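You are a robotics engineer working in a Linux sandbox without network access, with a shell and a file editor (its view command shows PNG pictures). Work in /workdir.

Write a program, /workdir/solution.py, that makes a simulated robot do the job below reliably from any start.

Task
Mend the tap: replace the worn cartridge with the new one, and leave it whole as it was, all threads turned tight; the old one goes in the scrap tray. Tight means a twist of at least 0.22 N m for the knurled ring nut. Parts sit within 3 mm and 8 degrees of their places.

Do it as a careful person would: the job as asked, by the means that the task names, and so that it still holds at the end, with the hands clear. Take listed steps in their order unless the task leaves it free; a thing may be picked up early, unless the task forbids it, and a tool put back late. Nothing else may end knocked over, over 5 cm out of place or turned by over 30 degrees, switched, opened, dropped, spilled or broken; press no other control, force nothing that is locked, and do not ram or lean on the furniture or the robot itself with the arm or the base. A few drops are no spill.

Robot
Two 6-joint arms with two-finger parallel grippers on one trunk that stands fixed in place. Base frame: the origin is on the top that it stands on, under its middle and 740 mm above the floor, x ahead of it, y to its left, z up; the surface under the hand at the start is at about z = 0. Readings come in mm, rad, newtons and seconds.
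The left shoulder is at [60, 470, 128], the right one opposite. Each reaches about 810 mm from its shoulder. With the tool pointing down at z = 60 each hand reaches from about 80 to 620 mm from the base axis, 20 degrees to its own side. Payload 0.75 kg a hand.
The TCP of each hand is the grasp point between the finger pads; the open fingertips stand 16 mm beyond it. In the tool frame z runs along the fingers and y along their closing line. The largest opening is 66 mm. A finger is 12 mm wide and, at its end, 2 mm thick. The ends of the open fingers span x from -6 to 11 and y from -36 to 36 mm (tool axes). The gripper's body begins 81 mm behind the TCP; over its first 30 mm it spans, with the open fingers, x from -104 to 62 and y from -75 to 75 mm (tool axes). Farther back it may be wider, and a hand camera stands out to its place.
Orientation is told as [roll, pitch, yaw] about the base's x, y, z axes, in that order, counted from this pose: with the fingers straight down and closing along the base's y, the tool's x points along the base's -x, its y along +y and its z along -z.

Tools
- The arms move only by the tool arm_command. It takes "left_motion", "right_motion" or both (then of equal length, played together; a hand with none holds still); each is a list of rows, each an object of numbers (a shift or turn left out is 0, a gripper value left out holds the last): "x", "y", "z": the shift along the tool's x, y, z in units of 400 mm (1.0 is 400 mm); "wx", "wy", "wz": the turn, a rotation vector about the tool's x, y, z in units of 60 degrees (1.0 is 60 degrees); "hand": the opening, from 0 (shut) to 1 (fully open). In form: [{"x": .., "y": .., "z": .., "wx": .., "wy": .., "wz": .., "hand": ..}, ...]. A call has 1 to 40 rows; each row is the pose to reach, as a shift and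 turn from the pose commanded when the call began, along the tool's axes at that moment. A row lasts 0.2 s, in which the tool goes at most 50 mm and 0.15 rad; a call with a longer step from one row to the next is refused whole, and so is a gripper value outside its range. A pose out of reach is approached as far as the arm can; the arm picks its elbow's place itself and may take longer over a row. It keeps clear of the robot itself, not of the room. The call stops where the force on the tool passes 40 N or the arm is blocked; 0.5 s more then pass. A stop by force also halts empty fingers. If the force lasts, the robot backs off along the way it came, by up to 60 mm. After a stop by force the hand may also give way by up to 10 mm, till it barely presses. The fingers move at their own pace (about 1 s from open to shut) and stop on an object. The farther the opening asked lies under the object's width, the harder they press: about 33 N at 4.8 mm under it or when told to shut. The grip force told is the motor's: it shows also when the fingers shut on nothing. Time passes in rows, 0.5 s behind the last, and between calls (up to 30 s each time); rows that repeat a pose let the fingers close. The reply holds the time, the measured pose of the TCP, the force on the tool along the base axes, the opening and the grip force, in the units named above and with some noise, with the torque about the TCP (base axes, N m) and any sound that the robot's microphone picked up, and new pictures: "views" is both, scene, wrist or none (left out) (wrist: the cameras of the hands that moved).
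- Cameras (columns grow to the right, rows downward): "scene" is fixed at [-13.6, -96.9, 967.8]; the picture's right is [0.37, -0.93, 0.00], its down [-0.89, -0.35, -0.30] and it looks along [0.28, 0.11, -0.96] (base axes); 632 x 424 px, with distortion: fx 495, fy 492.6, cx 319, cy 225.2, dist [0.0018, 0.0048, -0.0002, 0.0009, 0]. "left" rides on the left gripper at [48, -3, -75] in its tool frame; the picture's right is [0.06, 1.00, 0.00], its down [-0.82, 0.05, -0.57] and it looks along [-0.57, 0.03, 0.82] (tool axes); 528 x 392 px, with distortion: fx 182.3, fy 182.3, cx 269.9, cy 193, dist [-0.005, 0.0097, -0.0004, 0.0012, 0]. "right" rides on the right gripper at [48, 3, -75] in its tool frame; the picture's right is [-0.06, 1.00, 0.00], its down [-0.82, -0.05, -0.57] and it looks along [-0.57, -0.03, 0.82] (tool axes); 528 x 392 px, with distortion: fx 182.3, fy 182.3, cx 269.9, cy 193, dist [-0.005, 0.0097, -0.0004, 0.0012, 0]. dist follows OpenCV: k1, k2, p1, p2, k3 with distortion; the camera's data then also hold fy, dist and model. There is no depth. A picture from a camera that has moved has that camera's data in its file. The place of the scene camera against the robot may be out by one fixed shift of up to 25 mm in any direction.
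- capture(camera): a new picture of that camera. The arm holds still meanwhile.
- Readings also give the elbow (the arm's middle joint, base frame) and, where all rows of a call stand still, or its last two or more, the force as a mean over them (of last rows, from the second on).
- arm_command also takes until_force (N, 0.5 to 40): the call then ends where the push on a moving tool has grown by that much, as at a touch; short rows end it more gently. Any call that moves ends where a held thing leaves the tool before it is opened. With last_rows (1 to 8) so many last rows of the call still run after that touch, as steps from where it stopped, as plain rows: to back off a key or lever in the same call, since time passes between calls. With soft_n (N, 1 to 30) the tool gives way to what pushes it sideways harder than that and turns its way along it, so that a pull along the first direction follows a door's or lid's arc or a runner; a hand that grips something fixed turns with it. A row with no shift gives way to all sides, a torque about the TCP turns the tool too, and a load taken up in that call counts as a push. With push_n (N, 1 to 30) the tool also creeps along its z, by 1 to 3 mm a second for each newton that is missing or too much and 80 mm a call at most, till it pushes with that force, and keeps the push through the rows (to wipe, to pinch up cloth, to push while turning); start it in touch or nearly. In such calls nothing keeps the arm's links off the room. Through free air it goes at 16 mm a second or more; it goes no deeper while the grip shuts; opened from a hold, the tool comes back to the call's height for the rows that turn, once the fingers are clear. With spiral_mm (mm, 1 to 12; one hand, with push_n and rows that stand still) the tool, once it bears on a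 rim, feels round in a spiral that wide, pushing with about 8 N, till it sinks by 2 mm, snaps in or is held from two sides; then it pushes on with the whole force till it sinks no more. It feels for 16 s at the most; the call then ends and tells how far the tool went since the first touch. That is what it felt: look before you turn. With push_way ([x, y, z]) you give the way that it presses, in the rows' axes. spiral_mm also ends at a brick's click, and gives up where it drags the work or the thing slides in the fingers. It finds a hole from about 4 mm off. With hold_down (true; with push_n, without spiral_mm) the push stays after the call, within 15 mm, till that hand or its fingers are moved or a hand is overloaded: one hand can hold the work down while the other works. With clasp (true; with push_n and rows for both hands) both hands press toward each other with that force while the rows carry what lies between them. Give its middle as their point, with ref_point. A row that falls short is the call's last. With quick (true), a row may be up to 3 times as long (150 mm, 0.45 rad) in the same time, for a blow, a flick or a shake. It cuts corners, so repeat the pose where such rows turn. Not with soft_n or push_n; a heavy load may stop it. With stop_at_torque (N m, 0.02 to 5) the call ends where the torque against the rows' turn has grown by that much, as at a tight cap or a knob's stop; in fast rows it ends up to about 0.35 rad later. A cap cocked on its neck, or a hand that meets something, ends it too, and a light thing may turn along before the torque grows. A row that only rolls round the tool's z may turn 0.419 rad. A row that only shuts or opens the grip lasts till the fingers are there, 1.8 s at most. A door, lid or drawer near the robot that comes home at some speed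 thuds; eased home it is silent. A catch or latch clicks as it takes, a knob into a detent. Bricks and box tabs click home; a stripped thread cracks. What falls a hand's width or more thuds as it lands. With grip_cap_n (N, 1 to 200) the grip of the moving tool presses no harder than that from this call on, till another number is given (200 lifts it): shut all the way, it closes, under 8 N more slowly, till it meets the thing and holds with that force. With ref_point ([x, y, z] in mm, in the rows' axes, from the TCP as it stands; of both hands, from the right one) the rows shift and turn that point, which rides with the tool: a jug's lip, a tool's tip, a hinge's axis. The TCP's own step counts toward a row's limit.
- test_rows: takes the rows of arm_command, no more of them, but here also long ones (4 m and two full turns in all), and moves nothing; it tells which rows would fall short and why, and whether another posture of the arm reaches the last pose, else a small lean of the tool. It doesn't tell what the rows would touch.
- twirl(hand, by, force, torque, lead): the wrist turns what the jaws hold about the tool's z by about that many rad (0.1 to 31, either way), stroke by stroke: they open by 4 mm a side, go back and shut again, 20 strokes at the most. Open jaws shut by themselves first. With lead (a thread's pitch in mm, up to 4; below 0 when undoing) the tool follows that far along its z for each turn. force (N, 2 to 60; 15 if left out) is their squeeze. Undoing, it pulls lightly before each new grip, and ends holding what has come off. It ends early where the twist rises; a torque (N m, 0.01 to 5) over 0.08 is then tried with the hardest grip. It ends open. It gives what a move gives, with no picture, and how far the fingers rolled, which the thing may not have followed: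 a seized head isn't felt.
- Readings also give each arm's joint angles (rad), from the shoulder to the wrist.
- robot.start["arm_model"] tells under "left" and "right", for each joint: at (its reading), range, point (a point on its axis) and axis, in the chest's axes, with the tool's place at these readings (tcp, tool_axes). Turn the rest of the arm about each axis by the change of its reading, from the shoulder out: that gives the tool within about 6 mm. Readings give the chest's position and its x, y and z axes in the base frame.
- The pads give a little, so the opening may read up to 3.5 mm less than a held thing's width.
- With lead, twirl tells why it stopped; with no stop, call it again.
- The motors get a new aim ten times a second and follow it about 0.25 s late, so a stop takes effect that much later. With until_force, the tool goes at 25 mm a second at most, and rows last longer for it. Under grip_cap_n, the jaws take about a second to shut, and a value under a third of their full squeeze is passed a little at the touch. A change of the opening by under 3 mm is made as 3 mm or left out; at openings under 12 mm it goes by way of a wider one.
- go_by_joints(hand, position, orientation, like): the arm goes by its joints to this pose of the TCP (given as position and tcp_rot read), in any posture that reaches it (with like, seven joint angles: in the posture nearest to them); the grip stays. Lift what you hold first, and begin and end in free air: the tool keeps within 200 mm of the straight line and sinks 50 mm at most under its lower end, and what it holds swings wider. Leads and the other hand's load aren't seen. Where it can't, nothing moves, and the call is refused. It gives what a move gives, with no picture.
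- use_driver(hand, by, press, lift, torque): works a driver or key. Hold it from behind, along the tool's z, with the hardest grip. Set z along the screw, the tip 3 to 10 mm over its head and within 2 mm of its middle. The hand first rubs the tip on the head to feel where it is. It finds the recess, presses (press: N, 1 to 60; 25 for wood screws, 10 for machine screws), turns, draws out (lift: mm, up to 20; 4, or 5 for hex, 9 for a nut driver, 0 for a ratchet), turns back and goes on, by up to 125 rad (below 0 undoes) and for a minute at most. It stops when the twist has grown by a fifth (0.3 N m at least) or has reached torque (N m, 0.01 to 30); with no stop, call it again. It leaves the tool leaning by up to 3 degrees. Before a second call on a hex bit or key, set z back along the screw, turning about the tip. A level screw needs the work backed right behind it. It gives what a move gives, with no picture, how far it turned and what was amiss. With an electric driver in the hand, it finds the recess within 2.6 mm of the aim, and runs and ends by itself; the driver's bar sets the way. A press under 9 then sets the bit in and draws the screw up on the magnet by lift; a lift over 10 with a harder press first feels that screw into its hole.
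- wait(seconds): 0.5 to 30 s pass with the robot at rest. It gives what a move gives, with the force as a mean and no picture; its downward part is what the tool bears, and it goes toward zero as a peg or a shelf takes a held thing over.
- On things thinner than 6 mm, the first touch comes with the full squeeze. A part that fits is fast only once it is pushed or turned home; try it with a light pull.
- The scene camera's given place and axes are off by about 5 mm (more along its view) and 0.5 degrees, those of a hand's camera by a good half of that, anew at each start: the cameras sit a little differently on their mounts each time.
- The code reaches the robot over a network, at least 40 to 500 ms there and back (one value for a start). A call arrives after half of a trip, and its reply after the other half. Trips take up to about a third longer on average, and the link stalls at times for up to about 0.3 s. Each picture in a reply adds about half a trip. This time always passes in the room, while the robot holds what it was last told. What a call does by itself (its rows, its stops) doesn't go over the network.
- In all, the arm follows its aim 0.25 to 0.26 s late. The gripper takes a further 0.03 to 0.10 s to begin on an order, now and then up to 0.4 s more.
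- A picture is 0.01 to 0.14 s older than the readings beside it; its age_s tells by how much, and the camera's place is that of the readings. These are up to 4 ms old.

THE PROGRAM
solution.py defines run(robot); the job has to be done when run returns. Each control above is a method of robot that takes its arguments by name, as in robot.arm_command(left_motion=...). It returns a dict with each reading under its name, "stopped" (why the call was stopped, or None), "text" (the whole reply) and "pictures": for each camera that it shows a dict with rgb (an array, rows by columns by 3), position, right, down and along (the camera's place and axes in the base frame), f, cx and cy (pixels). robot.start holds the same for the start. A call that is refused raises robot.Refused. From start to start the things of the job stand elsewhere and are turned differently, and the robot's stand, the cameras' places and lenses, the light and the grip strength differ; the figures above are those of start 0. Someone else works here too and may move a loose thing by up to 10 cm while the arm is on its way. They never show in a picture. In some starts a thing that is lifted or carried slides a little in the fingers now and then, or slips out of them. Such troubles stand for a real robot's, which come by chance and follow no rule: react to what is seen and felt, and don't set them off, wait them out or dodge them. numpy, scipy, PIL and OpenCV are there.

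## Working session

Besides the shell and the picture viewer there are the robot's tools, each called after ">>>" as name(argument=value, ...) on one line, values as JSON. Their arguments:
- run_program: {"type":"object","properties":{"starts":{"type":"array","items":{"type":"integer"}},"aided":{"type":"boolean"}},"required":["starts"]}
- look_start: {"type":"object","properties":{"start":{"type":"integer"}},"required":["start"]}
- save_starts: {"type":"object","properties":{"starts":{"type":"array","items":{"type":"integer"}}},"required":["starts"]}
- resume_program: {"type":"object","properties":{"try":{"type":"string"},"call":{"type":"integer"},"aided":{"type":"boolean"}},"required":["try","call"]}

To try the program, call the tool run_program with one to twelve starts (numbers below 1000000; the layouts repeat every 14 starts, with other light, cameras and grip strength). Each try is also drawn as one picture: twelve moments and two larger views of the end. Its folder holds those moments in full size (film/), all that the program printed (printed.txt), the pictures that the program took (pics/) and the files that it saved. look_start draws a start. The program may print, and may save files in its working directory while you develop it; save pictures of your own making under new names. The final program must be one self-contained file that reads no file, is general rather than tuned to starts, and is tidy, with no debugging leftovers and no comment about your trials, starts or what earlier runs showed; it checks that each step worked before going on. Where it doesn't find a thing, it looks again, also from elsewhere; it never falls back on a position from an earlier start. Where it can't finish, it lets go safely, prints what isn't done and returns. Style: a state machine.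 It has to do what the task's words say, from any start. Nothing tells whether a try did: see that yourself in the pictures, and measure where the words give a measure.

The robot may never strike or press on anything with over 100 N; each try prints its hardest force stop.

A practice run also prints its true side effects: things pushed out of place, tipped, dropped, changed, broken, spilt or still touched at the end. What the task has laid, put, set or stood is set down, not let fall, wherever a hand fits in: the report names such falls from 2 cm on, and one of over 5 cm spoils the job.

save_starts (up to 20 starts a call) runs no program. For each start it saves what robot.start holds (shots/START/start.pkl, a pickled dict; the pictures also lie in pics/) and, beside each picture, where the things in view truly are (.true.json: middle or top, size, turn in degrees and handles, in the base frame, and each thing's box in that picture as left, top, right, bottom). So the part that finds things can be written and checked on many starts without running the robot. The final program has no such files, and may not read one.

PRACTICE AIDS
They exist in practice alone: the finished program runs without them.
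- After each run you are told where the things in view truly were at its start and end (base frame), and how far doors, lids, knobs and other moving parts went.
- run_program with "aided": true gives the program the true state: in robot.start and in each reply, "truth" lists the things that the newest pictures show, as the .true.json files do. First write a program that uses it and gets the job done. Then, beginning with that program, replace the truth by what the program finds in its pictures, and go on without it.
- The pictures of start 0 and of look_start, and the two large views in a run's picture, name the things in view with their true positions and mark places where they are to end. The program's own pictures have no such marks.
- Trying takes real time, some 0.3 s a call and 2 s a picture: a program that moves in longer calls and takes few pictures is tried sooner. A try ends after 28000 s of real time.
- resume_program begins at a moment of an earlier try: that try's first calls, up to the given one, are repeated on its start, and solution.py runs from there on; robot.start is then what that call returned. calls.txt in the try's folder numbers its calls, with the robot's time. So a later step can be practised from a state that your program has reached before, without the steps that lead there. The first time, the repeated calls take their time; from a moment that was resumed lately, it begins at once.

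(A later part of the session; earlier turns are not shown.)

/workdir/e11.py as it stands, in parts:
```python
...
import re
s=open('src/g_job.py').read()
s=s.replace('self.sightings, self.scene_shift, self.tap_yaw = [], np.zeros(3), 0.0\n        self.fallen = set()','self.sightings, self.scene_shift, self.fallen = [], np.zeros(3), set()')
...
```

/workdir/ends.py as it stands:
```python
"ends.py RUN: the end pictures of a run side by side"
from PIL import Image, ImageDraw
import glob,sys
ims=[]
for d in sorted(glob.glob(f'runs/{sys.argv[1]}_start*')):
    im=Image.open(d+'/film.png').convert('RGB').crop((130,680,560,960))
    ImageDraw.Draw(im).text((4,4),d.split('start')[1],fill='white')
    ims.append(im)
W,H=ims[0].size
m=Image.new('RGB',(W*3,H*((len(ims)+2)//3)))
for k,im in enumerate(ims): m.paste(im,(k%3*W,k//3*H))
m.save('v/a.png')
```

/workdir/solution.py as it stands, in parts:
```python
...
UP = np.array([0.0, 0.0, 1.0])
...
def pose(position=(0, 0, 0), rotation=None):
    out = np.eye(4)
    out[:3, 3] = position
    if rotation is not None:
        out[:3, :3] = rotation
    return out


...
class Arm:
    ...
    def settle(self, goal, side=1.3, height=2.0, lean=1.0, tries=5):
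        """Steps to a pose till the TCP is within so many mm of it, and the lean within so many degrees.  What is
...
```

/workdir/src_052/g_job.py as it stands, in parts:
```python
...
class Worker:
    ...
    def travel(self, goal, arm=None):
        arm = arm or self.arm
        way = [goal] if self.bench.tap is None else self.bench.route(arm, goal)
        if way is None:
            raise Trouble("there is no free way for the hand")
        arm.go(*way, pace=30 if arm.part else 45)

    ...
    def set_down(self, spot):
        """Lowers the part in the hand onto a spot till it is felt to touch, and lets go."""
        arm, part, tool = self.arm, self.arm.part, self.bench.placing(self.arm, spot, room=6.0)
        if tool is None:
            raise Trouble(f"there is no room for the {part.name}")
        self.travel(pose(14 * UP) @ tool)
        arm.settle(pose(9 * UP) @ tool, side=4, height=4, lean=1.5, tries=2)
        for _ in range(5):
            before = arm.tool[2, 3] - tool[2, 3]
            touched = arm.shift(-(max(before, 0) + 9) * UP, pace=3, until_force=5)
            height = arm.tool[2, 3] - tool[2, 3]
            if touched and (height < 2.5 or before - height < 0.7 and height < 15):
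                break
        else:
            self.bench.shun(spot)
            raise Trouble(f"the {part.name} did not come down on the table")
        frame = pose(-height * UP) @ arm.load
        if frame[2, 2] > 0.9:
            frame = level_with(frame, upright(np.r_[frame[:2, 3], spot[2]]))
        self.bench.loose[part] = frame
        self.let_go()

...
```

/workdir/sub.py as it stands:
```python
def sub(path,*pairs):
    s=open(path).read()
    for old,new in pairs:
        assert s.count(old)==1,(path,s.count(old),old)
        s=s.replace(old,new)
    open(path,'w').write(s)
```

>>> resume_program(try="052_start159", call=37, aided=true)

```text
start 159: the program ran to its end; ended at 95 s after 1 calls; force stops 0; side effects: mixer lever is still touched; picture: runs/054_start159/film.png
truly, at the start (base frame, mm): new cartridge middle [305.0, 24.0, 31.0], turned 59.0 degrees; chrome shroud middle [215.0, -50.0, 99.0], turned -90.0 degrees; tap lever middle [215.0, -82.0, 137.0], turned -90.0 degrees; scrap tray top [225.0, -400.0, 4.0], turned -90.0 degrees; scrap tray middle [225.0, -400.0, 15.0], turned -90.0 degrees; mixer tap leaflet middle [471.0, -168.0, 133.0], turned -89.0 degrees
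truly, at the end (base frame, mm): new cartridge middle [305.0, 24.0, 31.0], turned 59.0 degrees; chrome shroud middle [215.0, -50.0, 99.0], turned -90.0 degrees; tap lever middle [119.0, -199.0, 44.0], turned -75.0 degrees; worn cartridge middle [215.0, -50.0, 109.0], turned -90.0 degrees; scrap tray top [225.0, -400.0, 4.0], turned -90.0 degrees; scrap tray middle [225.0, -400.0, 15.0], turned -90.0 degrees; mixer tap leaflet middle [471.0, -168.0, 133.0], turned -89.0 degrees
t: 94.5
right_position: [110.5, -177.6, 51.1]
right_tcp_rot: [-0.059, 0.018, -1.323]
right_contact_force: [0.4, 1.5, -6.7]
right_mean force: [0.25, 1.8, -6.56]
right_wrist_torque: [0.24, -0.14, 0.01]
right_finger_gap: 41.0
right_finger_force: 31.4
right_joint angles: [1.358, -0.007, 0.0, 2.215, 0.077, 0.946, 2.634]
right_elbow: [72.1, -414.2, 428.0]
right joints allow a turn about the tool's z of: [0.349, -5.585]
[('tap lever', [119.0, -199.0, 44.0], -75.0, 1)]
[('tap lever', [119.0, -199.0, 44.0], -75.0, 1)]
```

>>> resume_program(try="052_start159", call=38, aided=true)

```text
start 159: the program ran to its end; ended at 97 s after 1 calls; force stops 0; side effects: mixer lever is still touched; picture: runs/055_start159/film.png
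truly, at the start (base frame, mm): new cartridge middle [305.0, 24.0, 31.0], turned 59.0 degrees; chrome shroud middle [215.0, -50.0, 99.0], turned -90.0 degrees; tap lever middle [215.0, -82.0, 137.0], turned -90.0 degrees; scrap tray top [225.0, -400.0, 4.0], turned -90.0 degrees; scrap tray middle [225.0, -400.0, 15.0], turned -90.0 degrees; mixer tap leaflet middle [471.0, -168.0, 133.0], turned -89.0 degrees
truly, at the end (base frame, mm): new cartridge middle [305.0, 24.0, 31.0], turned 59.0 degrees; chrome shroud middle [215.0, -50.0, 99.0], turned -90.0 degrees; tap lever middle [118.0, -201.0, 24.0], turned -75.0 degrees; worn cartridge middle [215.0, -50.0, 109.0], turned -90.0 degrees; scrap tray top [225.0, -400.0, 4.0], turned -90.0 degrees; scrap tray middle [225.0, -400.0, 15.0], turned -90.0 degrees; mixer tap leaflet middle [471.0, -168.0, 133.0], turned -89.0 degrees
t: 96.7
right_position: [109.6, -179.8, 31.1]
right_tcp_rot: [-0.07, 0.0, -1.332]
right_contact_force: [0.0, -0.4, 2.3]
right_wrist_torque: [-0.25, 0.02, 0.05]
right_finger_gap: 41.0
right_finger_force: 32.1
right_joint angles: [1.358, 0.042, 0.0, 2.236, 0.082, 0.895, 2.637]
right_elbow: [75.3, -398.9, 424.9]
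right joints allow a turn about the tool's z of: [0.349, -5.585]
[('tap lever', [118.0, -201.0, 24.0], -75.0, 0)]
[('tap lever', [118.0, -201.0, 24.0], -75.0, 0)]
```

>>> resume_program(try="052_start159", call=39, aided=true)

```text
start 159: the program ran to its end; ended at 98 s after 1 calls; force stops 0; side effects: mixer lever is still touched; picture: runs/056_start159/film.png
truly, at the start (base frame, mm): new cartridge middle [305.0, 24.0, 31.0], turned 59.0 degrees; chrome shroud middle [215.0, -50.0, 99.0], turned -90.0 degrees; tap lever middle [215.0, -82.0, 137.0], turned -90.0 degrees; scrap tray top [225.0, -400.0, 4.0], turned -90.0 degrees; scrap tray middle [225.0, -400.0, 15.0], turned -90.0 degrees; mixer tap leaflet middle [471.0, -168.0, 133.0], turned -89.0 degrees
truly, at the end (base frame, mm): new cartridge middle [305.0, 24.0, 31.0], turned 59.0 degrees; chrome shroud middle [215.0, -50.0, 99.0], turned -90.0 degrees; tap lever middle [117.0, -201.0, 17.0], turned -76.0 degrees; worn cartridge middle [215.0, -50.0, 109.0], turned -90.0 degrees; scrap tray top [225.0, -400.0, 4.0], turned -90.0 degrees; scrap tray middle [225.0, -400.0, 15.0], turned -90.0 degrees; mixer tap leaflet middle [471.0, -168.0, 133.0], turned -89.0 degrees
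t: 97.5
right_position: [109.8, -179.8, 23.1]
right_tcp_rot: [-0.071, -0.007, -1.337]
right_contact_force: [1.0, 1.0, 2.8]
right_wrist_torque: [-0.24, 0.02, 0.08]
right_finger_gap: 41.0
right_finger_force: 32.1
right_joint angles: [1.36, 0.065, 0.0, 2.241, 0.082, 0.874, 2.642]
right_elbow: [77.3, -392.9, 423.9]
right joints allow a turn about the tool's z of: [0.349, -5.585]
[('tap lever', [117.0, -201.0, 17.0], -76.0, 0)]
[('tap lever', [117.0, -201.0, 17.0], -76.0, 0)]
```

```bash
cd /workdir && cp solution_052.py.txt solution.py
```

```text
(no output)
```

```bash
cd /workdir && python3 - <<'EOF'
from sub import sub
sub('src/g_job.py',
('''        self.travel(pose(14 * UP) @ tool)
        arm.settle(pose(9 * UP) @ tool, side=4, height=4, lean=1.5, tries=2)
''','''        self.travel(pose(16 * UP) @ tool)
        arm.settle(pose(14 * UP) @ tool, side=4, height=8, lean=1.5, tries=2)
'''))
EOF
./build.sh final && python3 lint.py; cp solution.py cand_057.py.txt; diff solution.py solution_052.py.txt
```

```text
undefined self in top
undefined part in top
2291 lines; longest 120
1783,1784c1783,1784
<         self.travel(pose(16 * UP) @ tool)
<         arm.settle(pose(14 * UP) @ tool, side=4, height=8, lean=1.5, tries=2)
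---
>         self.travel(pose(14 * UP) @ tool)
>         arm.settle(pose(9 * UP) @ tool, side=4, height=4, lean=1.5, tries=2)
```

>>> run_program(starts=[166,167,168,169,170,171,172,173,174,175,176,177])

```text
start 166: the program ran to its end; ended at 667 s after 303 calls; force stops 0; side effects: none; picture: runs/057_start166/film.png
truly, at the start (base frame, mm): new cartridge middle [342.0, 87.0, 31.0], turned 135.0 degrees; chrome shroud middle [215.0, 50.0, 99.0], turned -90.0 degrees; tap lever middle [215.0, 18.0, 137.0], turned -90.0 degrees; scrap tray top [225.0, -300.0, 4.0], turned -90.0 degrees; mixer tap leaflet middle [503.0, -182.0, 133.0], turned -94.0 degrees; scrap tray middle [225.0, -300.0, 15.0], turned -90.0 degrees
truly, at the end (base frame, mm): chrome shroud middle [215.0, 50.0, 99.0], turned -90.0 degrees; tap lever middle [215.0, 18.0, 137.0], turned -90.0 degrees; worn cartridge middle [230.0, -299.0, 35.0], turned -2.0 degrees; scrap tray top [225.0, -300.0, 4.0], turned -90.0 degrees; scrap tray middle [225.0, -300.0, 15.0], turned -90.0 degrees; mixer tap leaflet middle [503.0, -182.0, 133.0], turned -94.0 degrees
     0 s  survey 
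    52 s  take_stock 
    66 s  choose 
    66 s  take_off lever
    76 s  lift_off lever
    81 s  deliver lever
    81 s  park lever
    99 s  choose lever
    99 s  take_off shroud
   110 s  lift_off shroud
   121 s  deliver shroud
   121 s  park shroud
   138 s  choose shroud
   138 s  unscrew ring nut
   217 s  lift_off ring nut
   224 s  deliver ring nut
   224 s  park ring nut
   240 s  choose ring nut
   240 s  take_off worn cartridge
   257 s  lift_off worn cartridge
   263 s  deliver worn cartridge
   263 s  park worn cartridge
   278 s  choose worn cartridge
   278 s  fetch worn cartridge
   298 s  deliver worn cartridge
   298 s  scrap worn cartridge
   318 s  choose worn cartridge
   318 s  check_tray worn cartridge
   319 s  choose worn cartridge
   319 s  fetch new cartridge
   349 s  deliver new cartridge
   349 s  put_on new cartridge
   383 s  choose new cartridge
   383 s  check_seat new cartridge
    it sits -0.4 mm over its seat
   386 s  choose new cartridge
   386 s  fetch ring nut
   400 s  deliver ring nut
   400 s  put_on ring nut
   441 s  choose ring nut
   441 s  tighten ring nut
    the ring nut took a twist of 0.50 N m
   557 s  choose ring nut
   557 s  fetch shroud
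   572 s  deliver shroud
   572 s  put_on shroud
   609 s  choose shroud
   609 s  check_seat shroud
    it sits 0.8 mm over its seat and has snapped in
   612 s  choose shroud
   612 s  fetch lever
   626 s  deliver lever
   626 s  put_on lever
   658 s  choose lever
   658 s  check_seat lever
    it sits -0.8 mm over its seat and has snapped in
   661 s  choose lever
The tap is mended.

start 167: the program ran to its end; ended at 728 s after 334 calls; force stops 0; side effects: none; picture: runs/057_start167/film.png
truly, at the start (base frame, mm): new cartridge middle [173.0, -229.0, 31.0], turned -159.0 degrees; chrome shroud middle [215.0, -50.0, 99.0], turned -90.0 degrees; tap lever middle [215.0, -82.0, 137.0], turned -90.0 degrees; scrap tray top [311.0, -206.0, 4.0], turned 159.0 degrees; scrap tray middle [311.0, -206.0, 15.0], turned 159.0 degrees; duct tape middle [660.0, 380.0, 24.0], turned -90.0 degrees; mixer tap leaflet middle [615.0, -121.0, 133.0], turned -81.0 degrees
truly, at the end (base frame, mm): new cartridge middle [215.0, -51.0, 109.0], turned -100.0 degrees; chrome shroud middle [215.0, -50.0, 99.0], turned -92.0 degrees; tap lever middle [214.0, -82.0, 137.0], turned -92.0 degrees; worn cartridge middle [318.0, -192.0, 35.0], turned -108.0 degrees; scrap tray top [311.0, -206.0, 4.0], turned 159.0 degrees; scrap tray middle [311.0, -206.0, 15.0], turned 159.0 degrees
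     0 s  survey 
    58 s  take_stock 
    76 s  choose 
    76 s  take_off lever
    87 s  lift_off lever
    92 s  deliver lever
    92 s  park lever
   105 s  choose lever
   105 s  take_off shroud
   116 s  lift_off shroud
   127 s  deliver shroud
   127 s  park shroud
   142 s  choose shroud
   142 s  unscrew ring nut
   213 s  lift_off ring nut
   219 s  deliver ring nut
   219 s  park ring nut
   233 s  choose ring nut
   233 s  take_off worn cartridge
   254 s  lift_off worn cartridge
   259 s  deliver worn cartridge
   259 s  scrap worn cartridge
   275 s  choose worn cartridge
   275 s  check_tray worn cartridge
   276 s  choose worn cartridge
   276 s  fetch new cartridge
   308 s  deliver new cartridge
   308 s  put_on new cartridge
   347 s  choose new cartridge
   347 s  check_seat new cartridge
    it sits 0.1 mm over its seat
   350 s  choose new cartridge
   350 s  fetch ring nut
   363 s  deliver ring nut
   363 s  put_on ring nut
   407 s  choose ring nut
   407 s  tighten ring nut
    the ring nut took a twist of 0.46 N m
   510 s  choose ring nut
   510 s  fetch shroud
   523 s  deliver shroud
   523 s  put_on shroud
   557 s  choose shroud
   557 s  check_seat shroud
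    it sits -0.7 mm over its seat and has snapped in
   560 s  choose shroud
   560 s  fetch lever
   573 s  deliver lever
   573 s  put_on lever
Setback: the lever slipped in the fingers
   576 s  recover lever
   579 s  choose lever
   579 s  check_seat lever
   606 s  missing lever
Setback: the lever is not where it was
   606 s  recover lever
   612 s  choose lever
   612 s  search lever
   639 s  choose lever
   639 s  fetch lever
   688 s  deliver lever
   688 s  put_on lever
   715 s  choose lever
   715 s  check_seat lever
    it sits 0.1 mm over its seat and has snapped in
   718 s  choose lever
The tap is mended.

start 168: the program ran to its end; ended at 616 s after 323 calls; force stops 0; side effects: none; picture: runs/057_start168/film.png
truly, at the start (base frame, mm): new cartridge middle [325.0, 1.0, 31.0], turned 120.0 degrees; chrome shroud middle [215.0, 50.0, 99.0], turned -90.0 degrees; tap lever middle [215.0, 18.0, 137.0], turned -90.0 degrees; scrap tray top [212.0, -259.0, 4.0], turned -172.0 degrees; scrap tray middle [212.0, -259.0, 15.0], turned -172.0 degrees; mixer tap leaflet middle [569.0, -110.0, 133.0], turned -110.0 degrees
truly, at the end (base frame, mm): chrome shroud middle [215.0, 50.0, 99.0], turned -91.0 degrees; tap lever middle [215.0, 18.0, 137.0], turned -91.0 degrees; worn cartridge middle [212.0, -259.0, 35.0], turned -89.0 degrees; scrap tray top [212.0, -259.0, 4.0], turned -172.0 degrees; scrap tray middle [212.0, -259.0, 15.0], turned -172.0 degrees
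     0 s  survey 
    45 s  take_stock 
    59 s  choose 
    59 s  take_off lever
    67 s  lift_off lever
    72 s  deliver lever
    72 s  park lever
    86 s  choose lever
    86 s  take_off shroud
    97 s  lift_off shroud
   106 s  deliver shroud
   106 s  park shroud
   121 s  choose shroud
   121 s  unscrew ring nut
   190 s  lift_off ring nut
   197 s  deliver ring nut
   197 s  park ring nut
   210 s  choose ring nut
   210 s  take_off worn cartridge
Setback: the fingers did not close on the worn cartridge
   223 s  doubt worn cartridge
   223 s  recover worn cartridge
   227 s  choose worn cartridge
   227 s  take_off worn cartridge
   277 s  lift_off worn cartridge
   283 s  deliver worn cartridge
   283 s  park worn cartridge
   297 s  choose worn cartridge
   297 s  fetch worn cartridge
   313 s  deliver worn cartridge
   313 s  scrap worn cartridge
   328 s  choose worn cartridge
   328 s  check_tray worn cartridge
   329 s  choose worn cartridge
   329 s  fetch new cartridge
   355 s  deliver new cartridge
   355 s  put_on new cartridge
   384 s  choose new cartridge
   384 s  check_seat new cartridge
    it sits 0.0 mm over its seat
   386 s  choose new cartridge
   386 s  fetch ring nut
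   398 s  deliver ring nut
   398 s  put_on ring nut
   432 s  choose ring nut
   432 s  tighten ring nut
    the ring nut took a twist of 0.45 N m
   529 s  choose ring nut
   529 s  fetch shroud
   540 s  deliver shroud
   540 s  put_on shroud
   569 s  choose shroud
   569 s  check_seat shroud
    it sits -0.8 mm over its seat and has snapped in
   571 s  choose shroud
   571 s  fetch lever
   583 s  deliver lever
   583 s  put_on lever
   609 s  choose lever
   609 s  check_seat lever
    it sits 0.0 mm over its seat and has snapped in
   612 s  choose lever
The tap is mended.

start 169: the program ran to its end; ended at 669 s after 378 calls; force stops 0; side effects: none; picture: runs/057_start169/film.png
truly, at the start (base frame, mm): new cartridge middle [130.0, -47.0, 31.0], turned 175.0 degrees; chrome shroud middle [165.0, 100.0, 99.0], turned -90.0 degrees; tap lever middle [165.0, 68.0, 137.0], turned -90.0 degrees; scrap tray top [122.0, -197.0, 4.0], turned -130.0 degrees; mixer tap leaflet middle [412.0, -135.0, 133.0], turned -75.0 degrees; scrap tray middle [122.0, -197.0, 15.0], turned -130.0 degrees
truly, at the end (base frame, mm): chrome shroud middle [165.0, 100.0, 99.0], turned -90.0 degrees; tap lever middle [165.0, 68.0, 137.0], turned -90.0 degrees; worn cartridge middle [125.0, -199.0, 35.0], turned -128.0 degrees; scrap tray top [122.0, -197.0, 4.0], turned -130.0 degrees; scrap tray middle [122.0, -197.0, 15.0], turned -130.0 degrees; mixer tap leaflet middle [412.0, -135.0, 133.0], turned -75.0 degrees
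     0 s  survey 
    44 s  take_stock 
    58 s  choose 
    58 s  take_off lever
    65 s  lift_off lever
    70 s  deliver lever
    70 s  park lever
    83 s  choose lever
    83 s  take_off shroud
    92 s  lift_off shroud
   101 s  deliver shroud
   101 s  park shroud
   115 s  choose shroud
   115 s  unscrew ring nut
   177 s  lift_off ring nut
   183 s  deliver ring nut
   183 s  park ring nut
   195 s  choose ring nut
   195 s  take_off worn cartridge
   208 s  lift_off worn cartridge
   212 s  deliver worn cartridge
   212 s  park worn cartridge
   226 s  choose worn cartridge
   226 s  fetch worn cartridge
   243 s  deliver worn cartridge
   243 s  scrap worn cartridge
Setback: the worn cartridge slipped in the fingers
   246 s  recover worn cartridge
   248 s  park worn cartridge
   262 s  choose worn cartridge
   262 s  fetch worn cartridge
Setback: the worn cartridge slipped in the fingers
   271 s  recover worn cartridge
   273 s  park worn cartridge
   283 s  choose worn cartridge
   283 s  fetch worn cartridge
   291 s  deliver worn cartridge
   291 s  scrap worn cartridge
Setback: the worn cartridge slipped in the fingers
   294 s  recover worn cartridge
   297 s  choose worn cartridge
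   297 s  search worn cartridge
   316 s  choose worn cartridge
   316 s  fetch worn cartridge
   356 s  deliver worn cartridge
   356 s  scrap worn cartridge
   372 s  choose worn cartridge
   372 s  check_tray worn cartridge
   372 s  choose worn cartridge
   372 s  fetch new cartridge
   401 s  deliver new cartridge
   401 s  put_on new cartridge
   427 s  choose new cartridge
   427 s  check_seat new cartridge
    it sits -0.0 mm over its seat
   428 s  choose new cartridge
   428 s  fetch ring nut
   440 s  deliver ring nut
   440 s  put_on ring nut
   475 s  choose ring nut
   475 s  tighten ring nut
    the ring nut took a twist of 0.51 N m
   567 s  choose ring nut
   567 s  fetch shroud
   578 s  deliver shroud
   578 s  put_on shroud
   606 s  choose shroud
   606 s  check_seat shroud
    it sits 0.9 mm over its seat and has snapped in
   609 s  choose shroud
   609 s  fetch lever
   621 s  deliver lever
   621 s  put_on lever
   644 s  choose lever
   644 s  check_seat lever
    it sits 0.3 mm over its seat
   646 s  push_home lever
   663 s  check_seat lever
    it sits 0.0 mm over its seat and has snapped in
   665 s  choose lever
The tap is mended.

start 170: the program ran to its end; ended at 581 s after 336 calls; force stops 0; side effects: none; picture: runs/057_start170/film.png
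truly, at the start (base frame, mm): new cartridge middle [144.0, -79.0, 31.0], turned -3.0 degrees; chrome shroud middle [115.0, 50.0, 99.0], turned -90.0 degrees; tap lever middle [115.0, 18.0, 137.0], turned -90.0 degrees; scrap tray top [99.0, -200.0, 4.0], turned 100.0 degrees; mixer tap leaflet middle [359.0, -207.0, 133.0], turned -106.0 degrees; scrap tray middle [99.0, -200.0, 15.0], turned 100.0 degrees
truly, at the end (base frame, mm): chrome shroud middle [115.0, 50.0, 99.0], turned -90.0 degrees; tap lever middle [115.0, 18.0, 137.0], turned -90.0 degrees; worn cartridge middle [99.0, -201.0, 35.0], turned -150.0 degrees; scrap tray top [99.0, -200.0, 4.0], turned 100.0 degrees; mixer tap leaflet middle [359.0, -207.0, 133.0], turned -106.0 degrees; scrap tray middle [99.0, -200.0, 15.0], turned 100.0 degrees
     0 s  survey 
    41 s  take_stock 
    55 s  choose 
    55 s  take_off lever
    65 s  lift_off lever
    69 s  deliver lever
    69 s  park lever
    83 s  choose lever
    83 s  take_off shroud
    92 s  lift_off shroud
   101 s  deliver shroud
   101 s  park shroud
   115 s  choose shroud
   115 s  unscrew ring nut
   195 s  lift_off ring nut
   201 s  deliver ring nut
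   201 s  park ring nut
   214 s  choose ring nut
   214 s  take_off worn cartridge
   230 s  lift_off worn cartridge
   234 s  deliver worn cartridge
   234 s  park worn cartridge
   246 s  choose worn cartridge
   246 s  fetch worn cartridge
   260 s  deliver worn cartridge
   260 s  scrap worn cartridge
   277 s  choose worn cartridge
   277 s  check_tray worn cartridge
   278 s  choose worn cartridge
   278 s  fetch new cartridge
   307 s  deliver new cartridge
   307 s  put_on new cartridge
   332 s  choose new cartridge
   332 s  check_seat new cartridge
    it sits 0.1 mm over its seat
   334 s  choose new cartridge
   334 s  fetch ring nut
   345 s  deliver ring nut
   345 s  put_on ring nut
   379 s  choose ring nut
   379 s  tighten ring nut
    the ring nut took a twist of 0.49 N m
   497 s  choose ring nut
   497 s  fetch shroud
   510 s  deliver shroud
   510 s  put_on shroud
   537 s  choose shroud
   537 s  check_seat shroud
    it sits 0.9 mm over its seat and has snapped in
   539 s  choose shroud
   539 s  fetch lever
   551 s  deliver lever
   551 s  put_on lever
   574 s  choose lever
   574 s  check_seat lever
    it sits 0.0 mm over its seat and has snapped in
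   577 s  choose lever
The tap is mended.

start 171: the program ran to its end; ended at 546 s after 317 calls; force stops 1, the hardest at 41 N; side effects: none; picture: runs/057_start171/film.png
truly, at the start (base frame, mm): new cartridge middle [107.0, 11.0, 31.0], turned -174.0 degrees; chrome shroud middle [215.0, 50.0, 99.0], turned -90.0 degrees; tap lever middle [215.0, 18.0, 137.0], turned -90.0 degrees; scrap tray top [264.0, -124.0, 4.0], turned 57.0 degrees; scrap tray middle [264.0, -124.0, 15.0], turned 57.0 degrees; mixer tap leaflet middle [584.0, -137.0, 133.0], turned -100.0 degrees
truly, at the end (base frame, mm): chrome shroud middle [215.0, 50.0, 99.0], turned -89.0 degrees; tap lever middle [215.0, 18.0, 137.0], turned -90.0 degrees; worn cartridge middle [266.0, -124.0, 35.0], turned -29.0 degrees; scrap tray top [264.0, -124.0, 4.0], turned 57.0 degrees; scrap tray middle [264.0, -124.0, 15.0], turned 57.0 degrees
     0 s  survey 
    44 s  take_stock 
    57 s  choose 
    57 s  take_off lever
    64 s  lift_off lever
    68 s  deliver lever
    68 s  park lever
    81 s  choose lever
    81 s  take_off shroud
    91 s  lift_off shroud
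   100 s  deliver shroud
   100 s  park shroud
   114 s  choose shroud
   114 s  unscrew ring nut
   177 s  lift_off ring nut
   183 s  deliver ring nut
   183 s  park ring nut
   197 s  choose ring nut
   197 s  take_off worn cartridge
   210 s  lift_off worn cartridge
   215 s  deliver worn cartridge
   215 s  park worn cartridge
   229 s  choose worn cartridge
   229 s  fetch worn cartridge
   243 s  deliver worn cartridge
   243 s  scrap worn cartridge
   257 s  choose worn cartridge
   257 s  check_tray worn cartridge
   258 s  choose worn cartridge
   258 s  fetch new cartridge
   288 s  deliver new cartridge
   288 s  put_on new cartridge
   313 s  choose new cartridge
   313 s  check_seat new cartridge
    it sits 1.3 mm over its seat
   315 s  push_home new cartridge
Setback: the left arm stopped in row 4 (left hand): the force on the tool passed its limit at 41 N (the readings are from after the stop); the commanded pose is now the measured one
   329 s  recover new cartridge
   332 s  choose new cartridge
   332 s  check_seat new cartridge
    it sits 0.8 mm over its seat
   334 s  choose new cartridge
   334 s  fetch ring nut
   344 s  deliver ring nut
   344 s  put_on ring nut
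   377 s  choose ring nut
   377 s  tighten ring nut
    the ring nut took a twist of 0.45 N m
   469 s  choose ring nut
   469 s  fetch shroud
   480 s  deliver shroud
   480 s  put_on shroud
   505 s  choose shroud
   505 s  check_seat shroud
    it sits -0.1 mm over its seat and has snapped in
   507 s  choose shroud
   507 s  fetch lever
   518 s  deliver lever
   518 s  put_on lever
   540 s  choose lever
   540 s  check_seat lever
    it sits -0.7 mm over its seat and has snapped in
   542 s  choose lever
The tap is mended.

start 172: the program ran to its end; ended at 659 s after 316 calls; force stops 0; side effects: none; picture: runs/057_start172/film.png
truly, at the start (base frame, mm): new cartridge middle [277.0, -227.0, 31.0], turned -170.0 degrees; chrome shroud middle [215.0, -50.0, 99.0], turned -90.0 degrees; tap lever middle [215.0, -82.0, 137.0], turned -90.0 degrees; scrap tray top [225.0, -400.0, 4.0], turned -90.0 degrees; scrap tray middle [225.0, -400.0, 15.0], turned -90.0 degrees
truly, at the end (base frame, mm): chrome shroud middle [215.0, -50.0, 99.0], turned -94.0 degrees; tap lever middle [215.0, -81.0, 137.0], turned -89.0 degrees; worn cartridge middle [224.0, -397.0, 35.0], turned 0.0 degrees; scrap tray top [225.0, -400.0, 4.0], turned -90.0 degrees; scrap tray middle [225.0, -400.0, 15.0], turned -90.0 degrees
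     0 s  survey 
    57 s  take_stock 
    76 s  choose 
    76 s  take_off lever
    86 s  lift_off lever
    91 s  deliver lever
    91 s  park lever
   106 s  choose lever
   106 s  take_off shroud
   116 s  lift_off shroud
   126 s  deliver shroud
   126 s  park shroud
   142 s  choose shroud
   142 s  unscrew ring nut
   205 s  lift_off ring nut
Setback: the ring nut slipped in the fingers
   212 s  recover ring nut
   215 s  choose ring nut
   215 s  unscrew ring nut
   272 s  lift_off ring nut
   277 s  deliver ring nut
   277 s  park ring nut
   294 s  choose ring nut
   294 s  take_off worn cartridge
   305 s  lift_off worn cartridge
   310 s  deliver worn cartridge
   310 s  scrap worn cartridge
   329 s  choose worn cartridge
   329 s  check_tray worn cartridge
   330 s  choose worn cartridge
   330 s  fetch new cartridge
   353 s  deliver new cartridge
   353 s  put_on new cartridge
   384 s  choose new cartridge
   384 s  check_seat new cartridge
    it sits 0.6 mm over its seat
   386 s  choose new cartridge
   386 s  fetch ring nut
   401 s  deliver ring nut
   401 s  put_on ring nut
   445 s  choose ring nut
   445 s  tighten ring nut
    the ring nut took a twist of 0.44 N m
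   558 s  choose ring nut
   558 s  fetch shroud
   572 s  deliver shroud
   572 s  put_on shroud
   602 s  choose shroud
   602 s  check_seat shroud
    it sits -0.1 mm over its seat and has snapped in
   605 s  choose shroud
   605 s  fetch lever
   618 s  deliver lever
   618 s  put_on lever
   646 s  choose lever
   646 s  check_seat lever
    it sits -0.1 mm over its seat and has snapped in
   649 s  choose lever
The tap is mended.

start 173: the program ran to its end; ended at 551 s after 293 calls; force stops 0; side effects: none; picture: runs/057_start173/film.png
truly, at the start (base frame, mm): new cartridge middle [305.0, 24.0, 31.0], turned 59.0 degrees; chrome shroud middle [215.0, -50.0, 99.0], turned -90.0 degrees; tap lever middle [215.0, -82.0, 137.0], turned -90.0 degrees; scrap tray top [225.0, -400.0, 4.0], turned -90.0 degrees; scrap tray middle [225.0, -400.0, 15.0], turned -90.0 degrees; mixer tap leaflet middle [471.0, -168.0, 133.0], turned -89.0 degrees
truly, at the end (base frame, mm): new cartridge middle [215.0, -49.0, 109.0], turned -61.0 degrees; chrome shroud middle [215.0, -50.0, 99.0], turned -90.0 degrees; tap lever middle [215.0, -81.0, 137.0], turned -90.0 degrees; worn cartridge middle [223.0, -400.0, 35.0], turned 0.0 degrees; scrap tray top [225.0, -400.0, 4.0], turned -90.0 degrees; scrap tray middle [225.0, -400.0, 15.0], turned -90.0 degrees; mixer tap leaflet middle [471.0, -168.0, 133.0], turned -89.0 degrees
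     0 s  survey 
    53 s  take_stock 
    72 s  choose 
    72 s  take_off lever
    80 s  lift_off lever
    84 s  deliver lever
    84 s  park lever
    98 s  choose lever
    98 s  take_off shroud
   107 s  lift_off shroud
   116 s  deliver shroud
   116 s  park shroud
   131 s  choose shroud
   131 s  unscrew ring nut
   188 s  lift_off ring nut
   193 s  deliver ring nut
   193 s  park ring nut
   212 s  choose ring nut
   212 s  take_off worn cartridge
   225 s  lift_off worn cartridge
   233 s  deliver worn cartridge
   233 s  scrap worn cartridge
   251 s  choose worn cartridge
   251 s  check_tray worn cartridge
   252 s  choose worn cartridge
   252 s  fetch new cartridge
   276 s  deliver new cartridge
   276 s  put_on new cartridge
   305 s  choose new cartridge
   305 s  check_seat new cartridge
    it sits -2.0 mm over its seat
   307 s  choose new cartridge
   307 s  fetch ring nut
   322 s  deliver ring nut
   322 s  put_on ring nut
   363 s  choose ring nut
   363 s  tighten ring nut
    the ring nut took a twist of 0.51 N m
   462 s  choose ring nut
   462 s  fetch shroud
   473 s  deliver shroud
   473 s  put_on shroud
   502 s  choose shroud
   502 s  check_seat shroud
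    it sits 0.3 mm over its seat and has snapped in
   505 s  choose shroud
   505 s  fetch lever
   516 s  deliver lever
   516 s  put_on lever
   539 s  choose lever
   539 s  check_seat lever
    it sits 0.0 mm over its seat and has snapped in
   542 s  choose lever
The tap is mended.

start 174: the program ran to its end; ended at 634 s after 301 calls; force stops 0; side effects: none; picture: runs/057_start174/film.png
truly, at the start (base frame, mm): new cartridge middle [175.0, -190.0, 31.0], turned -55.0 degrees; chrome shroud middle [215.0, -50.0, 99.0], turned -90.0 degrees; tap lever middle [215.0, -82.0, 137.0], turned -90.0 degrees; scrap tray top [225.0, -400.0, 4.0], turned -90.0 degrees; scrap tray middle [225.0, -400.0, 15.0], turned -90.0 degrees; mixer tap leaflet middle [484.0, -307.0, 133.0], turned -87.0 degrees
truly, at the end (base frame, mm): new cartridge middle [215.0, -50.0, 109.0], turned -174.0 degrees; chrome shroud middle [215.0, -50.0, 99.0], turned -98.0 degrees; tap lever middle [214.0, -81.0, 137.0], turned -91.0 degrees; worn cartridge middle [223.0, -400.0, 35.0], turned -35.0 degrees; scrap tray top [225.0, -400.0, 4.0], turned -90.0 degrees; scrap tray middle [225.0, -400.0, 15.0], turned -90.0 degrees; mixer tap leaflet middle [484.0, -307.0, 133.0], turned -87.0 degrees
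     0 s  survey 
    58 s  take_stock 
    78 s  choose 
    78 s  take_off lever
    91 s  lift_off lever
    96 s  deliver lever
    96 s  park lever
   121 s  choose lever
   121 s  take_off shroud
   133 s  lift_off shroud
   144 s  deliver shroud
   144 s  park shroud
   160 s  choose shroud
   160 s  unscrew ring nut
   231 s  lift_off ring nut
   239 s  deliver ring nut
   239 s  park ring nut
   255 s  choose ring nut
   255 s  take_off worn cartridge
   276 s  lift_off worn cartridge
   282 s  deliver worn cartridge
   282 s  scrap worn cartridge
   300 s  choose worn cartridge
   300 s  check_tray worn cartridge
   302 s  choose worn cartridge
   302 s  fetch new cartridge
   326 s  deliver new cartridge
   326 s  put_on new cartridge
   357 s  choose new cartridge
   357 s  check_seat new cartridge
    it sits 0.3 mm over its seat
   359 s  choose new cartridge
   359 s  fetch ring nut
   373 s  deliver ring nut
   373 s  put_on ring nut
   417 s  choose ring nut
   417 s  tighten ring nut
    the ring nut took a twist of 0.43 N m
   528 s  choose ring nut
   528 s  fetch shroud
   542 s  deliver shroud
   542 s  put_on shroud
   575 s  choose shroud
   575 s  check_seat shroud
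    it sits 0.5 mm over its seat and has snapped in
   578 s  choose shroud
   578 s  fetch lever
   591 s  deliver lever
   591 s  put_on lever
   621 s  choose lever
   621 s  check_seat lever
    it sits -0.0 mm over its seat and has snapped in
   623 s  choose lever
The tap is mended.

start 175: the program ran to its end; ended at 552 s after 306 calls; force stops 0; side effects: none; picture: runs/057_start175/film.png
truly, at the start (base frame, mm): new cartridge middle [209.0, -262.0, 31.0], turned 65.0 degrees; chrome shroud middle [215.0, -50.0, 99.0], turned -90.0 degrees; tap lever middle [215.0, -82.0, 137.0], turned -90.0 degrees; scrap tray top [225.0, -400.0, 4.0], turned -90.0 degrees; scrap tray middle [225.0, -400.0, 15.0], turned -90.0 degrees; mixer tap leaflet middle [536.0, -167.0, 133.0], turned -90.0 degrees
truly, at the end (base frame, mm): chrome shroud middle [215.0, -50.0, 99.0], turned -94.0 degrees; tap lever middle [214.0, -81.0, 137.0], turned -92.0 degrees; worn cartridge middle [223.0, -400.0, 35.0], turned -30.0 degrees; scrap tray top [225.0, -400.0, 4.0], turned -90.0 degrees; scrap tray middle [225.0, -400.0, 15.0], turned -90.0 degrees; mixer tap leaflet middle [536.0, -167.0, 133.0], turned -90.0 degrees
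     0 s  survey 
    52 s  take_stock 
    70 s  choose 
    70 s  take_off lever
    79 s  lift_off lever
    84 s  deliver lever
    84 s  park lever
    98 s  choose lever
    98 s  take_off shroud
   108 s  lift_off shroud
   117 s  deliver shroud
   117 s  park shroud
   131 s  choose shroud
   131 s  unscrew ring nut
   193 s  lift_off ring nut
   199 s  deliver ring nut
   199 s  park ring nut
   214 s  choose ring nut
   214 s  take_off worn cartridge
   233 s  lift_off worn cartridge
   238 s  deliver worn cartridge
   238 s  scrap worn cartridge
   256 s  choose worn cartridge
   256 s  check_tray worn cartridge
   257 s  choose worn cartridge
   257 s  fetch new cartridge
   277 s  deliver new cartridge
   277 s  put_on new cartridge
   309 s  choose new cartridge
   309 s  check_seat new cartridge
    it sits 0.7 mm over its seat
   310 s  choose new cartridge
   310 s  fetch ring nut
   322 s  deliver ring nut
   322 s  put_on ring nut
   361 s  choose ring nut
   361 s  tighten ring nut
    the ring nut took a twist of 0.45 N m
   463 s  choose ring nut
   463 s  fetch shroud
   474 s  deliver shroud
   474 s  put_on shroud
   502 s  choose shroud
   502 s  check_seat shroud
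    it sits -1.2 mm over its seat and has snapped in
   504 s  choose shroud
   504 s  fetch lever
   516 s  deliver lever
   516 s  put_on lever
   541 s  choose lever
   541 s  check_seat lever
    it sits 0.1 mm over its seat and has snapped in
   543 s  choose lever
The tap is mended.

start 176: the program ran to its end; ended at 580 s after 324 calls; force stops 0; side effects: none; picture: runs/057_start176/film.png
truly, at the start (base frame, mm): new cartridge middle [83.0, -106.0, 31.0], turned 94.0 degrees; chrome shroud middle [215.0, 50.0, 99.0], turned -90.0 degrees; tap lever middle [215.0, 18.0, 137.0], turned -90.0 degrees; scrap tray top [225.0, -300.0, 4.0], turned -90.0 degrees; mixer tap leaflet middle [453.0, -174.0, 133.0], turned -97.0 degrees; scrap tray middle [225.0, -300.0, 15.0], turned -90.0 degrees
truly, at the end (base frame, mm): chrome shroud middle [215.0, 50.0, 99.0], turned -89.0 degrees; tap lever middle [215.0, 18.0, 137.0], turned -91.0 degrees; worn cartridge middle [224.0, -302.0, 35.0], turned -121.0 degrees; scrap tray top [225.0, -300.0, 4.0], turned -90.0 degrees; scrap tray middle [225.0, -300.0, 15.0], turned -90.0 degrees; mixer tap leaflet middle [453.0, -174.0, 133.0], turned -97.0 degrees
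     0 s  survey 
    45 s  take_stock 
    58 s  choose 
    58 s  take_off lever
    65 s  lift_off lever
    70 s  deliver lever
    70 s  park lever
    85 s  choose lever
    85 s  take_off shroud
    94 s  lift_off shroud
   104 s  deliver shroud
   104 s  park shroud
   118 s  choose shroud
   118 s  unscrew ring nut
   183 s  lift_off ring nut
   189 s  deliver ring nut
   189 s  park ring nut
   204 s  choose ring nut
   204 s  take_off worn cartridge
   217 s  lift_off worn cartridge
   222 s  deliver worn cartridge
   222 s  park worn cartridge
   235 s  choose worn cartridge
   235 s  fetch worn cartridge
   251 s  deliver worn cartridge
   251 s  scrap worn cartridge
   268 s  choose worn cartridge
   268 s  check_tray worn cartridge
   269 s  choose worn cartridge
   269 s  fetch new cartridge
   290 s  deliver new cartridge
   290 s  park new cartridge
   302 s  choose new cartridge
   302 s  fetch new cartridge
   323 s  deliver new cartridge
   323 s  put_on new cartridge
   350 s  choose new cartridge
   350 s  check_seat new cartridge
    it sits 1.0 mm over its seat
   352 s  choose new cartridge
   352 s  fetch ring nut
   363 s  deliver ring nut
   363 s  put_on ring nut
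   398 s  choose ring nut
   398 s  tighten ring nut
    the ring nut took a twist of 0.50 N m
   492 s  choose ring nut
   492 s  fetch shroud
   504 s  deliver shroud
   504 s  put_on shroud
   533 s  choose shroud
   533 s  check_seat shroud
    it sits -0.5 mm over its seat and has snapped in
   536 s  choose shroud
   536 s  fetch lever
   547 s  deliver lever
   547 s  put_on lever
   573 s  choose lever
   573 s  check_seat lever
    it sits -0.1 mm over its seat and has snapped in
   575 s  choose lever
The tap is mended.

start 177: the program ran to its end; ended at 620 s after 372 calls; force stops 0; side effects: none; picture: runs/057_start177/film.png
truly, at the start (base frame, mm): new cartridge middle [194.0, -82.0, 31.0], turned 82.0 degrees; chrome shroud middle [215.0, 50.0, 99.0], turned -90.0 degrees; tap lever middle [215.0, 18.0, 137.0], turned -90.0 degrees; scrap tray top [225.0, -300.0, 4.0], turned -90.0 degrees; mixer tap leaflet middle [417.0, -116.0, 133.0], turned -84.0 degrees; scrap tray middle [225.0, -300.0, 15.0], turned -90.0 degrees
truly, at the end (base frame, mm): chrome shroud middle [215.0, 50.0, 99.0], turned -86.0 degrees; tap lever middle [215.0, 18.0, 137.0], turned -90.0 degrees; worn cartridge middle [227.0, -301.0, 35.0], turned 0.0 degrees; scrap tray top [225.0, -300.0, 4.0], turned -90.0 degrees; scrap tray middle [225.0, -300.0, 15.0], turned -90.0 degrees; mixer tap leaflet middle [417.0, -116.0, 133.0], turned -84.0 degrees
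     0 s  survey 
    44 s  take_stock 
    56 s  choose 
    56 s  take_off lever
    64 s  lift_off lever
    68 s  deliver lever
    68 s  park lever
    83 s  choose lever
    83 s  take_off shroud
    92 s  lift_off shroud
   101 s  deliver shroud
   101 s  park shroud
   115 s  choose shroud
   115 s  unscrew ring nut
   177 s  lift_off ring nut
   183 s  deliver ring nut
   183 s  park ring nut
   198 s  choose ring nut
   198 s  take_off worn cartridge
   211 s  lift_off worn cartridge
   216 s  deliver worn cartridge
   216 s  park worn cartridge
   229 s  choose worn cartridge
   229 s  fetch worn cartridge
   243 s  deliver worn cartridge
   243 s  scrap worn cartridge
   259 s  choose worn cartridge
   259 s  check_tray worn cartridge
   260 s  choose worn cartridge
   260 s  fetch new cartridge
   284 s  deliver new cartridge
   284 s  park new cartridge
   294 s  choose new cartridge
   294 s  fetch new cartridge
   310 s  deliver new cartridge
   310 s  put_on new cartridge
Setback: the new cartridge slipped in the fingers
   314 s  recover new cartridge
   316 s  park new cartridge
   330 s  choose new cartridge
   330 s  fetch new cartridge
   339 s  deliver new cartridge
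   339 s  put_on new cartridge
   400 s  choose new cartridge
   400 s  check_seat new cartridge
    it sits -2.1 mm over its seat
   402 s  choose new cartridge
   402 s  fetch ring nut
   413 s  deliver ring nut
   413 s  put_on ring nut
   446 s  choose ring nut
   446 s  tighten ring nut
    the ring nut took a twist of 0.44 N m
   540 s  choose ring nut
   540 s  fetch shroud
   551 s  deliver shroud
   551 s  put_on shroud
   578 s  choose shroud
   578 s  check_seat shroud
    it sits 2.1 mm over its seat and has snapped in
   581 s  choose shroud
   581 s  fetch lever
   591 s  deliver lever
   591 s  put_on lever
   614 s  choose lever
   614 s  check_seat lever
    it sits -0.9 mm over its seat and has snapped in
   616 s  choose lever
The tap is mended.
```

```bash
cd /workdir && cmp solution.py cand_057.py.txt && cmp solution.py runs/057_start177/solution.py && cp solution.py solution_057.py.txt && rm -rf src_057 && cp -r src src_057 && python3 ends.py 057 && python3 -m py_compile solution.py && grep -nE "^(import|from) " solution.py; echo "--- file access / leftovers:"; grep -nE "[^._a-z]open\(|pickle|imwrite|imread|\.save\(|truth\"|dbg|TODO|start [0-9]|trial|earlier run" solution.py; echo "--- prints:"; grep -n "print(" solution.py | cut -c1-150
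```

```text
8:import copy
9:from collections import Counter
10:from contextlib import suppress
11:from itertools import chain, islice
13:import cv2
14:import numpy as np
15:from scipy import ndimage
16:from scipy.optimize import least_squares
17:from scipy.spatial.transform import Rotation
--- file access / leftovers:
1169:    def open(self, gap=OPEN):
--- prints:
1839:                    print(f"    the ring nut took a twist of {max(twists):.2f} N m")
1857:            print(f"{self.link.readings['t']:6.0f} s  {state.__name__} {self.part.name if self.part else ''}")
1861:                print(f"Setback: {trouble}")
2146:        print(f"    it sits {fit.rise:.1f} mm over its seat{' and has snapped in' * self.link.snapped}")
2193:            print(f"Setback: the ring nut has jammed {fit.rise:.1f} mm over its seat")
2286:        print(f"Not done: these are not in their places: {', '.join(undone)}." if undone else "The tap is mended.")
```

View /workdir/v/a.png

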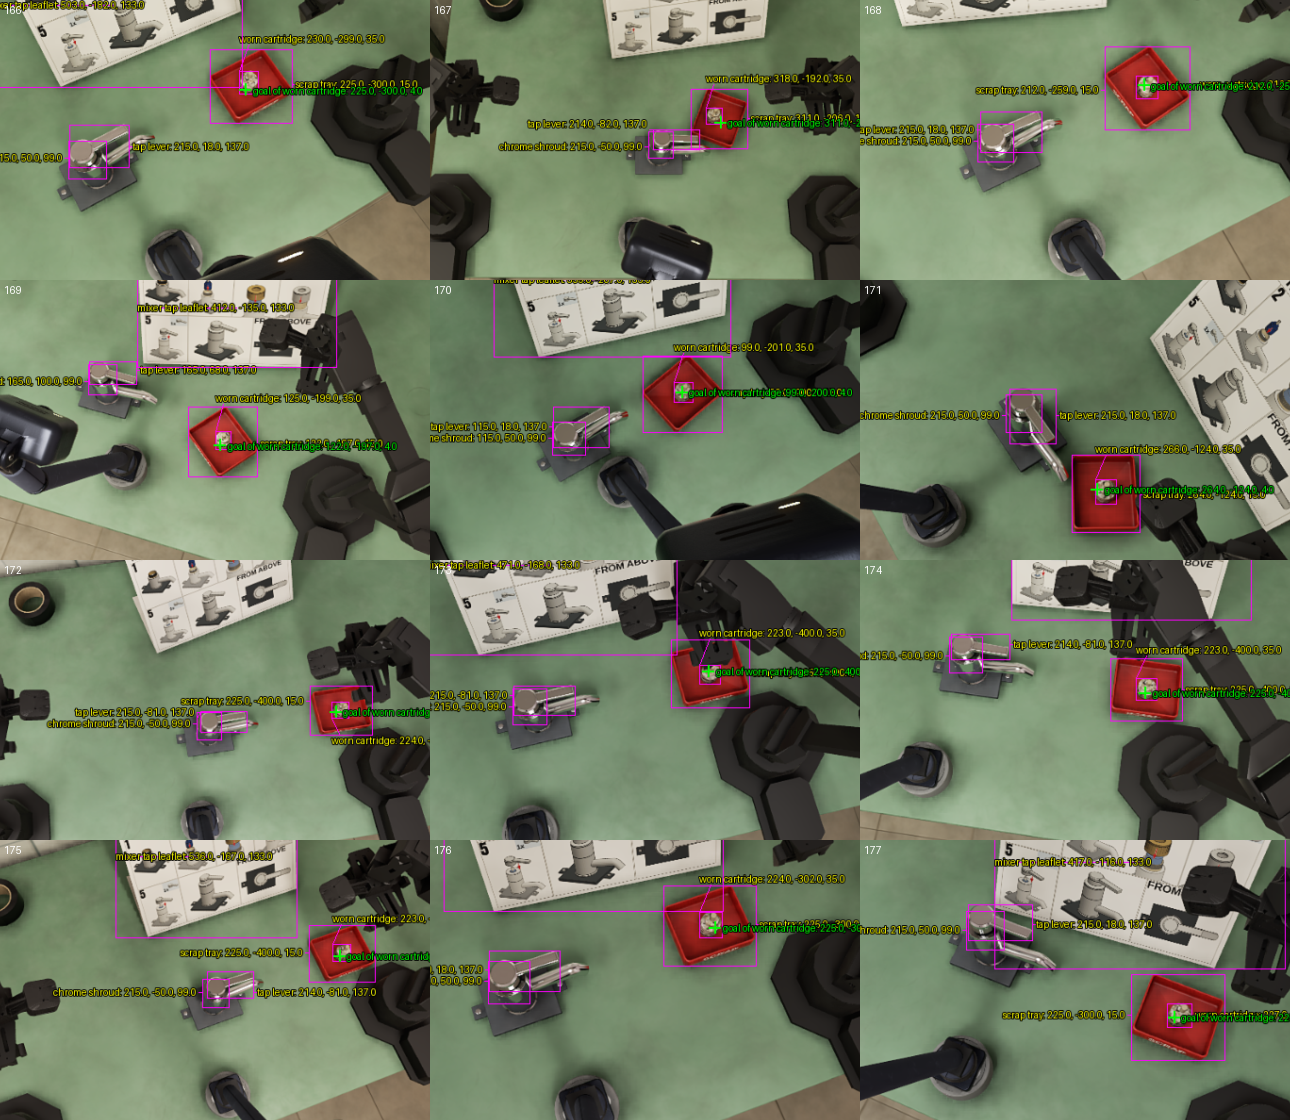

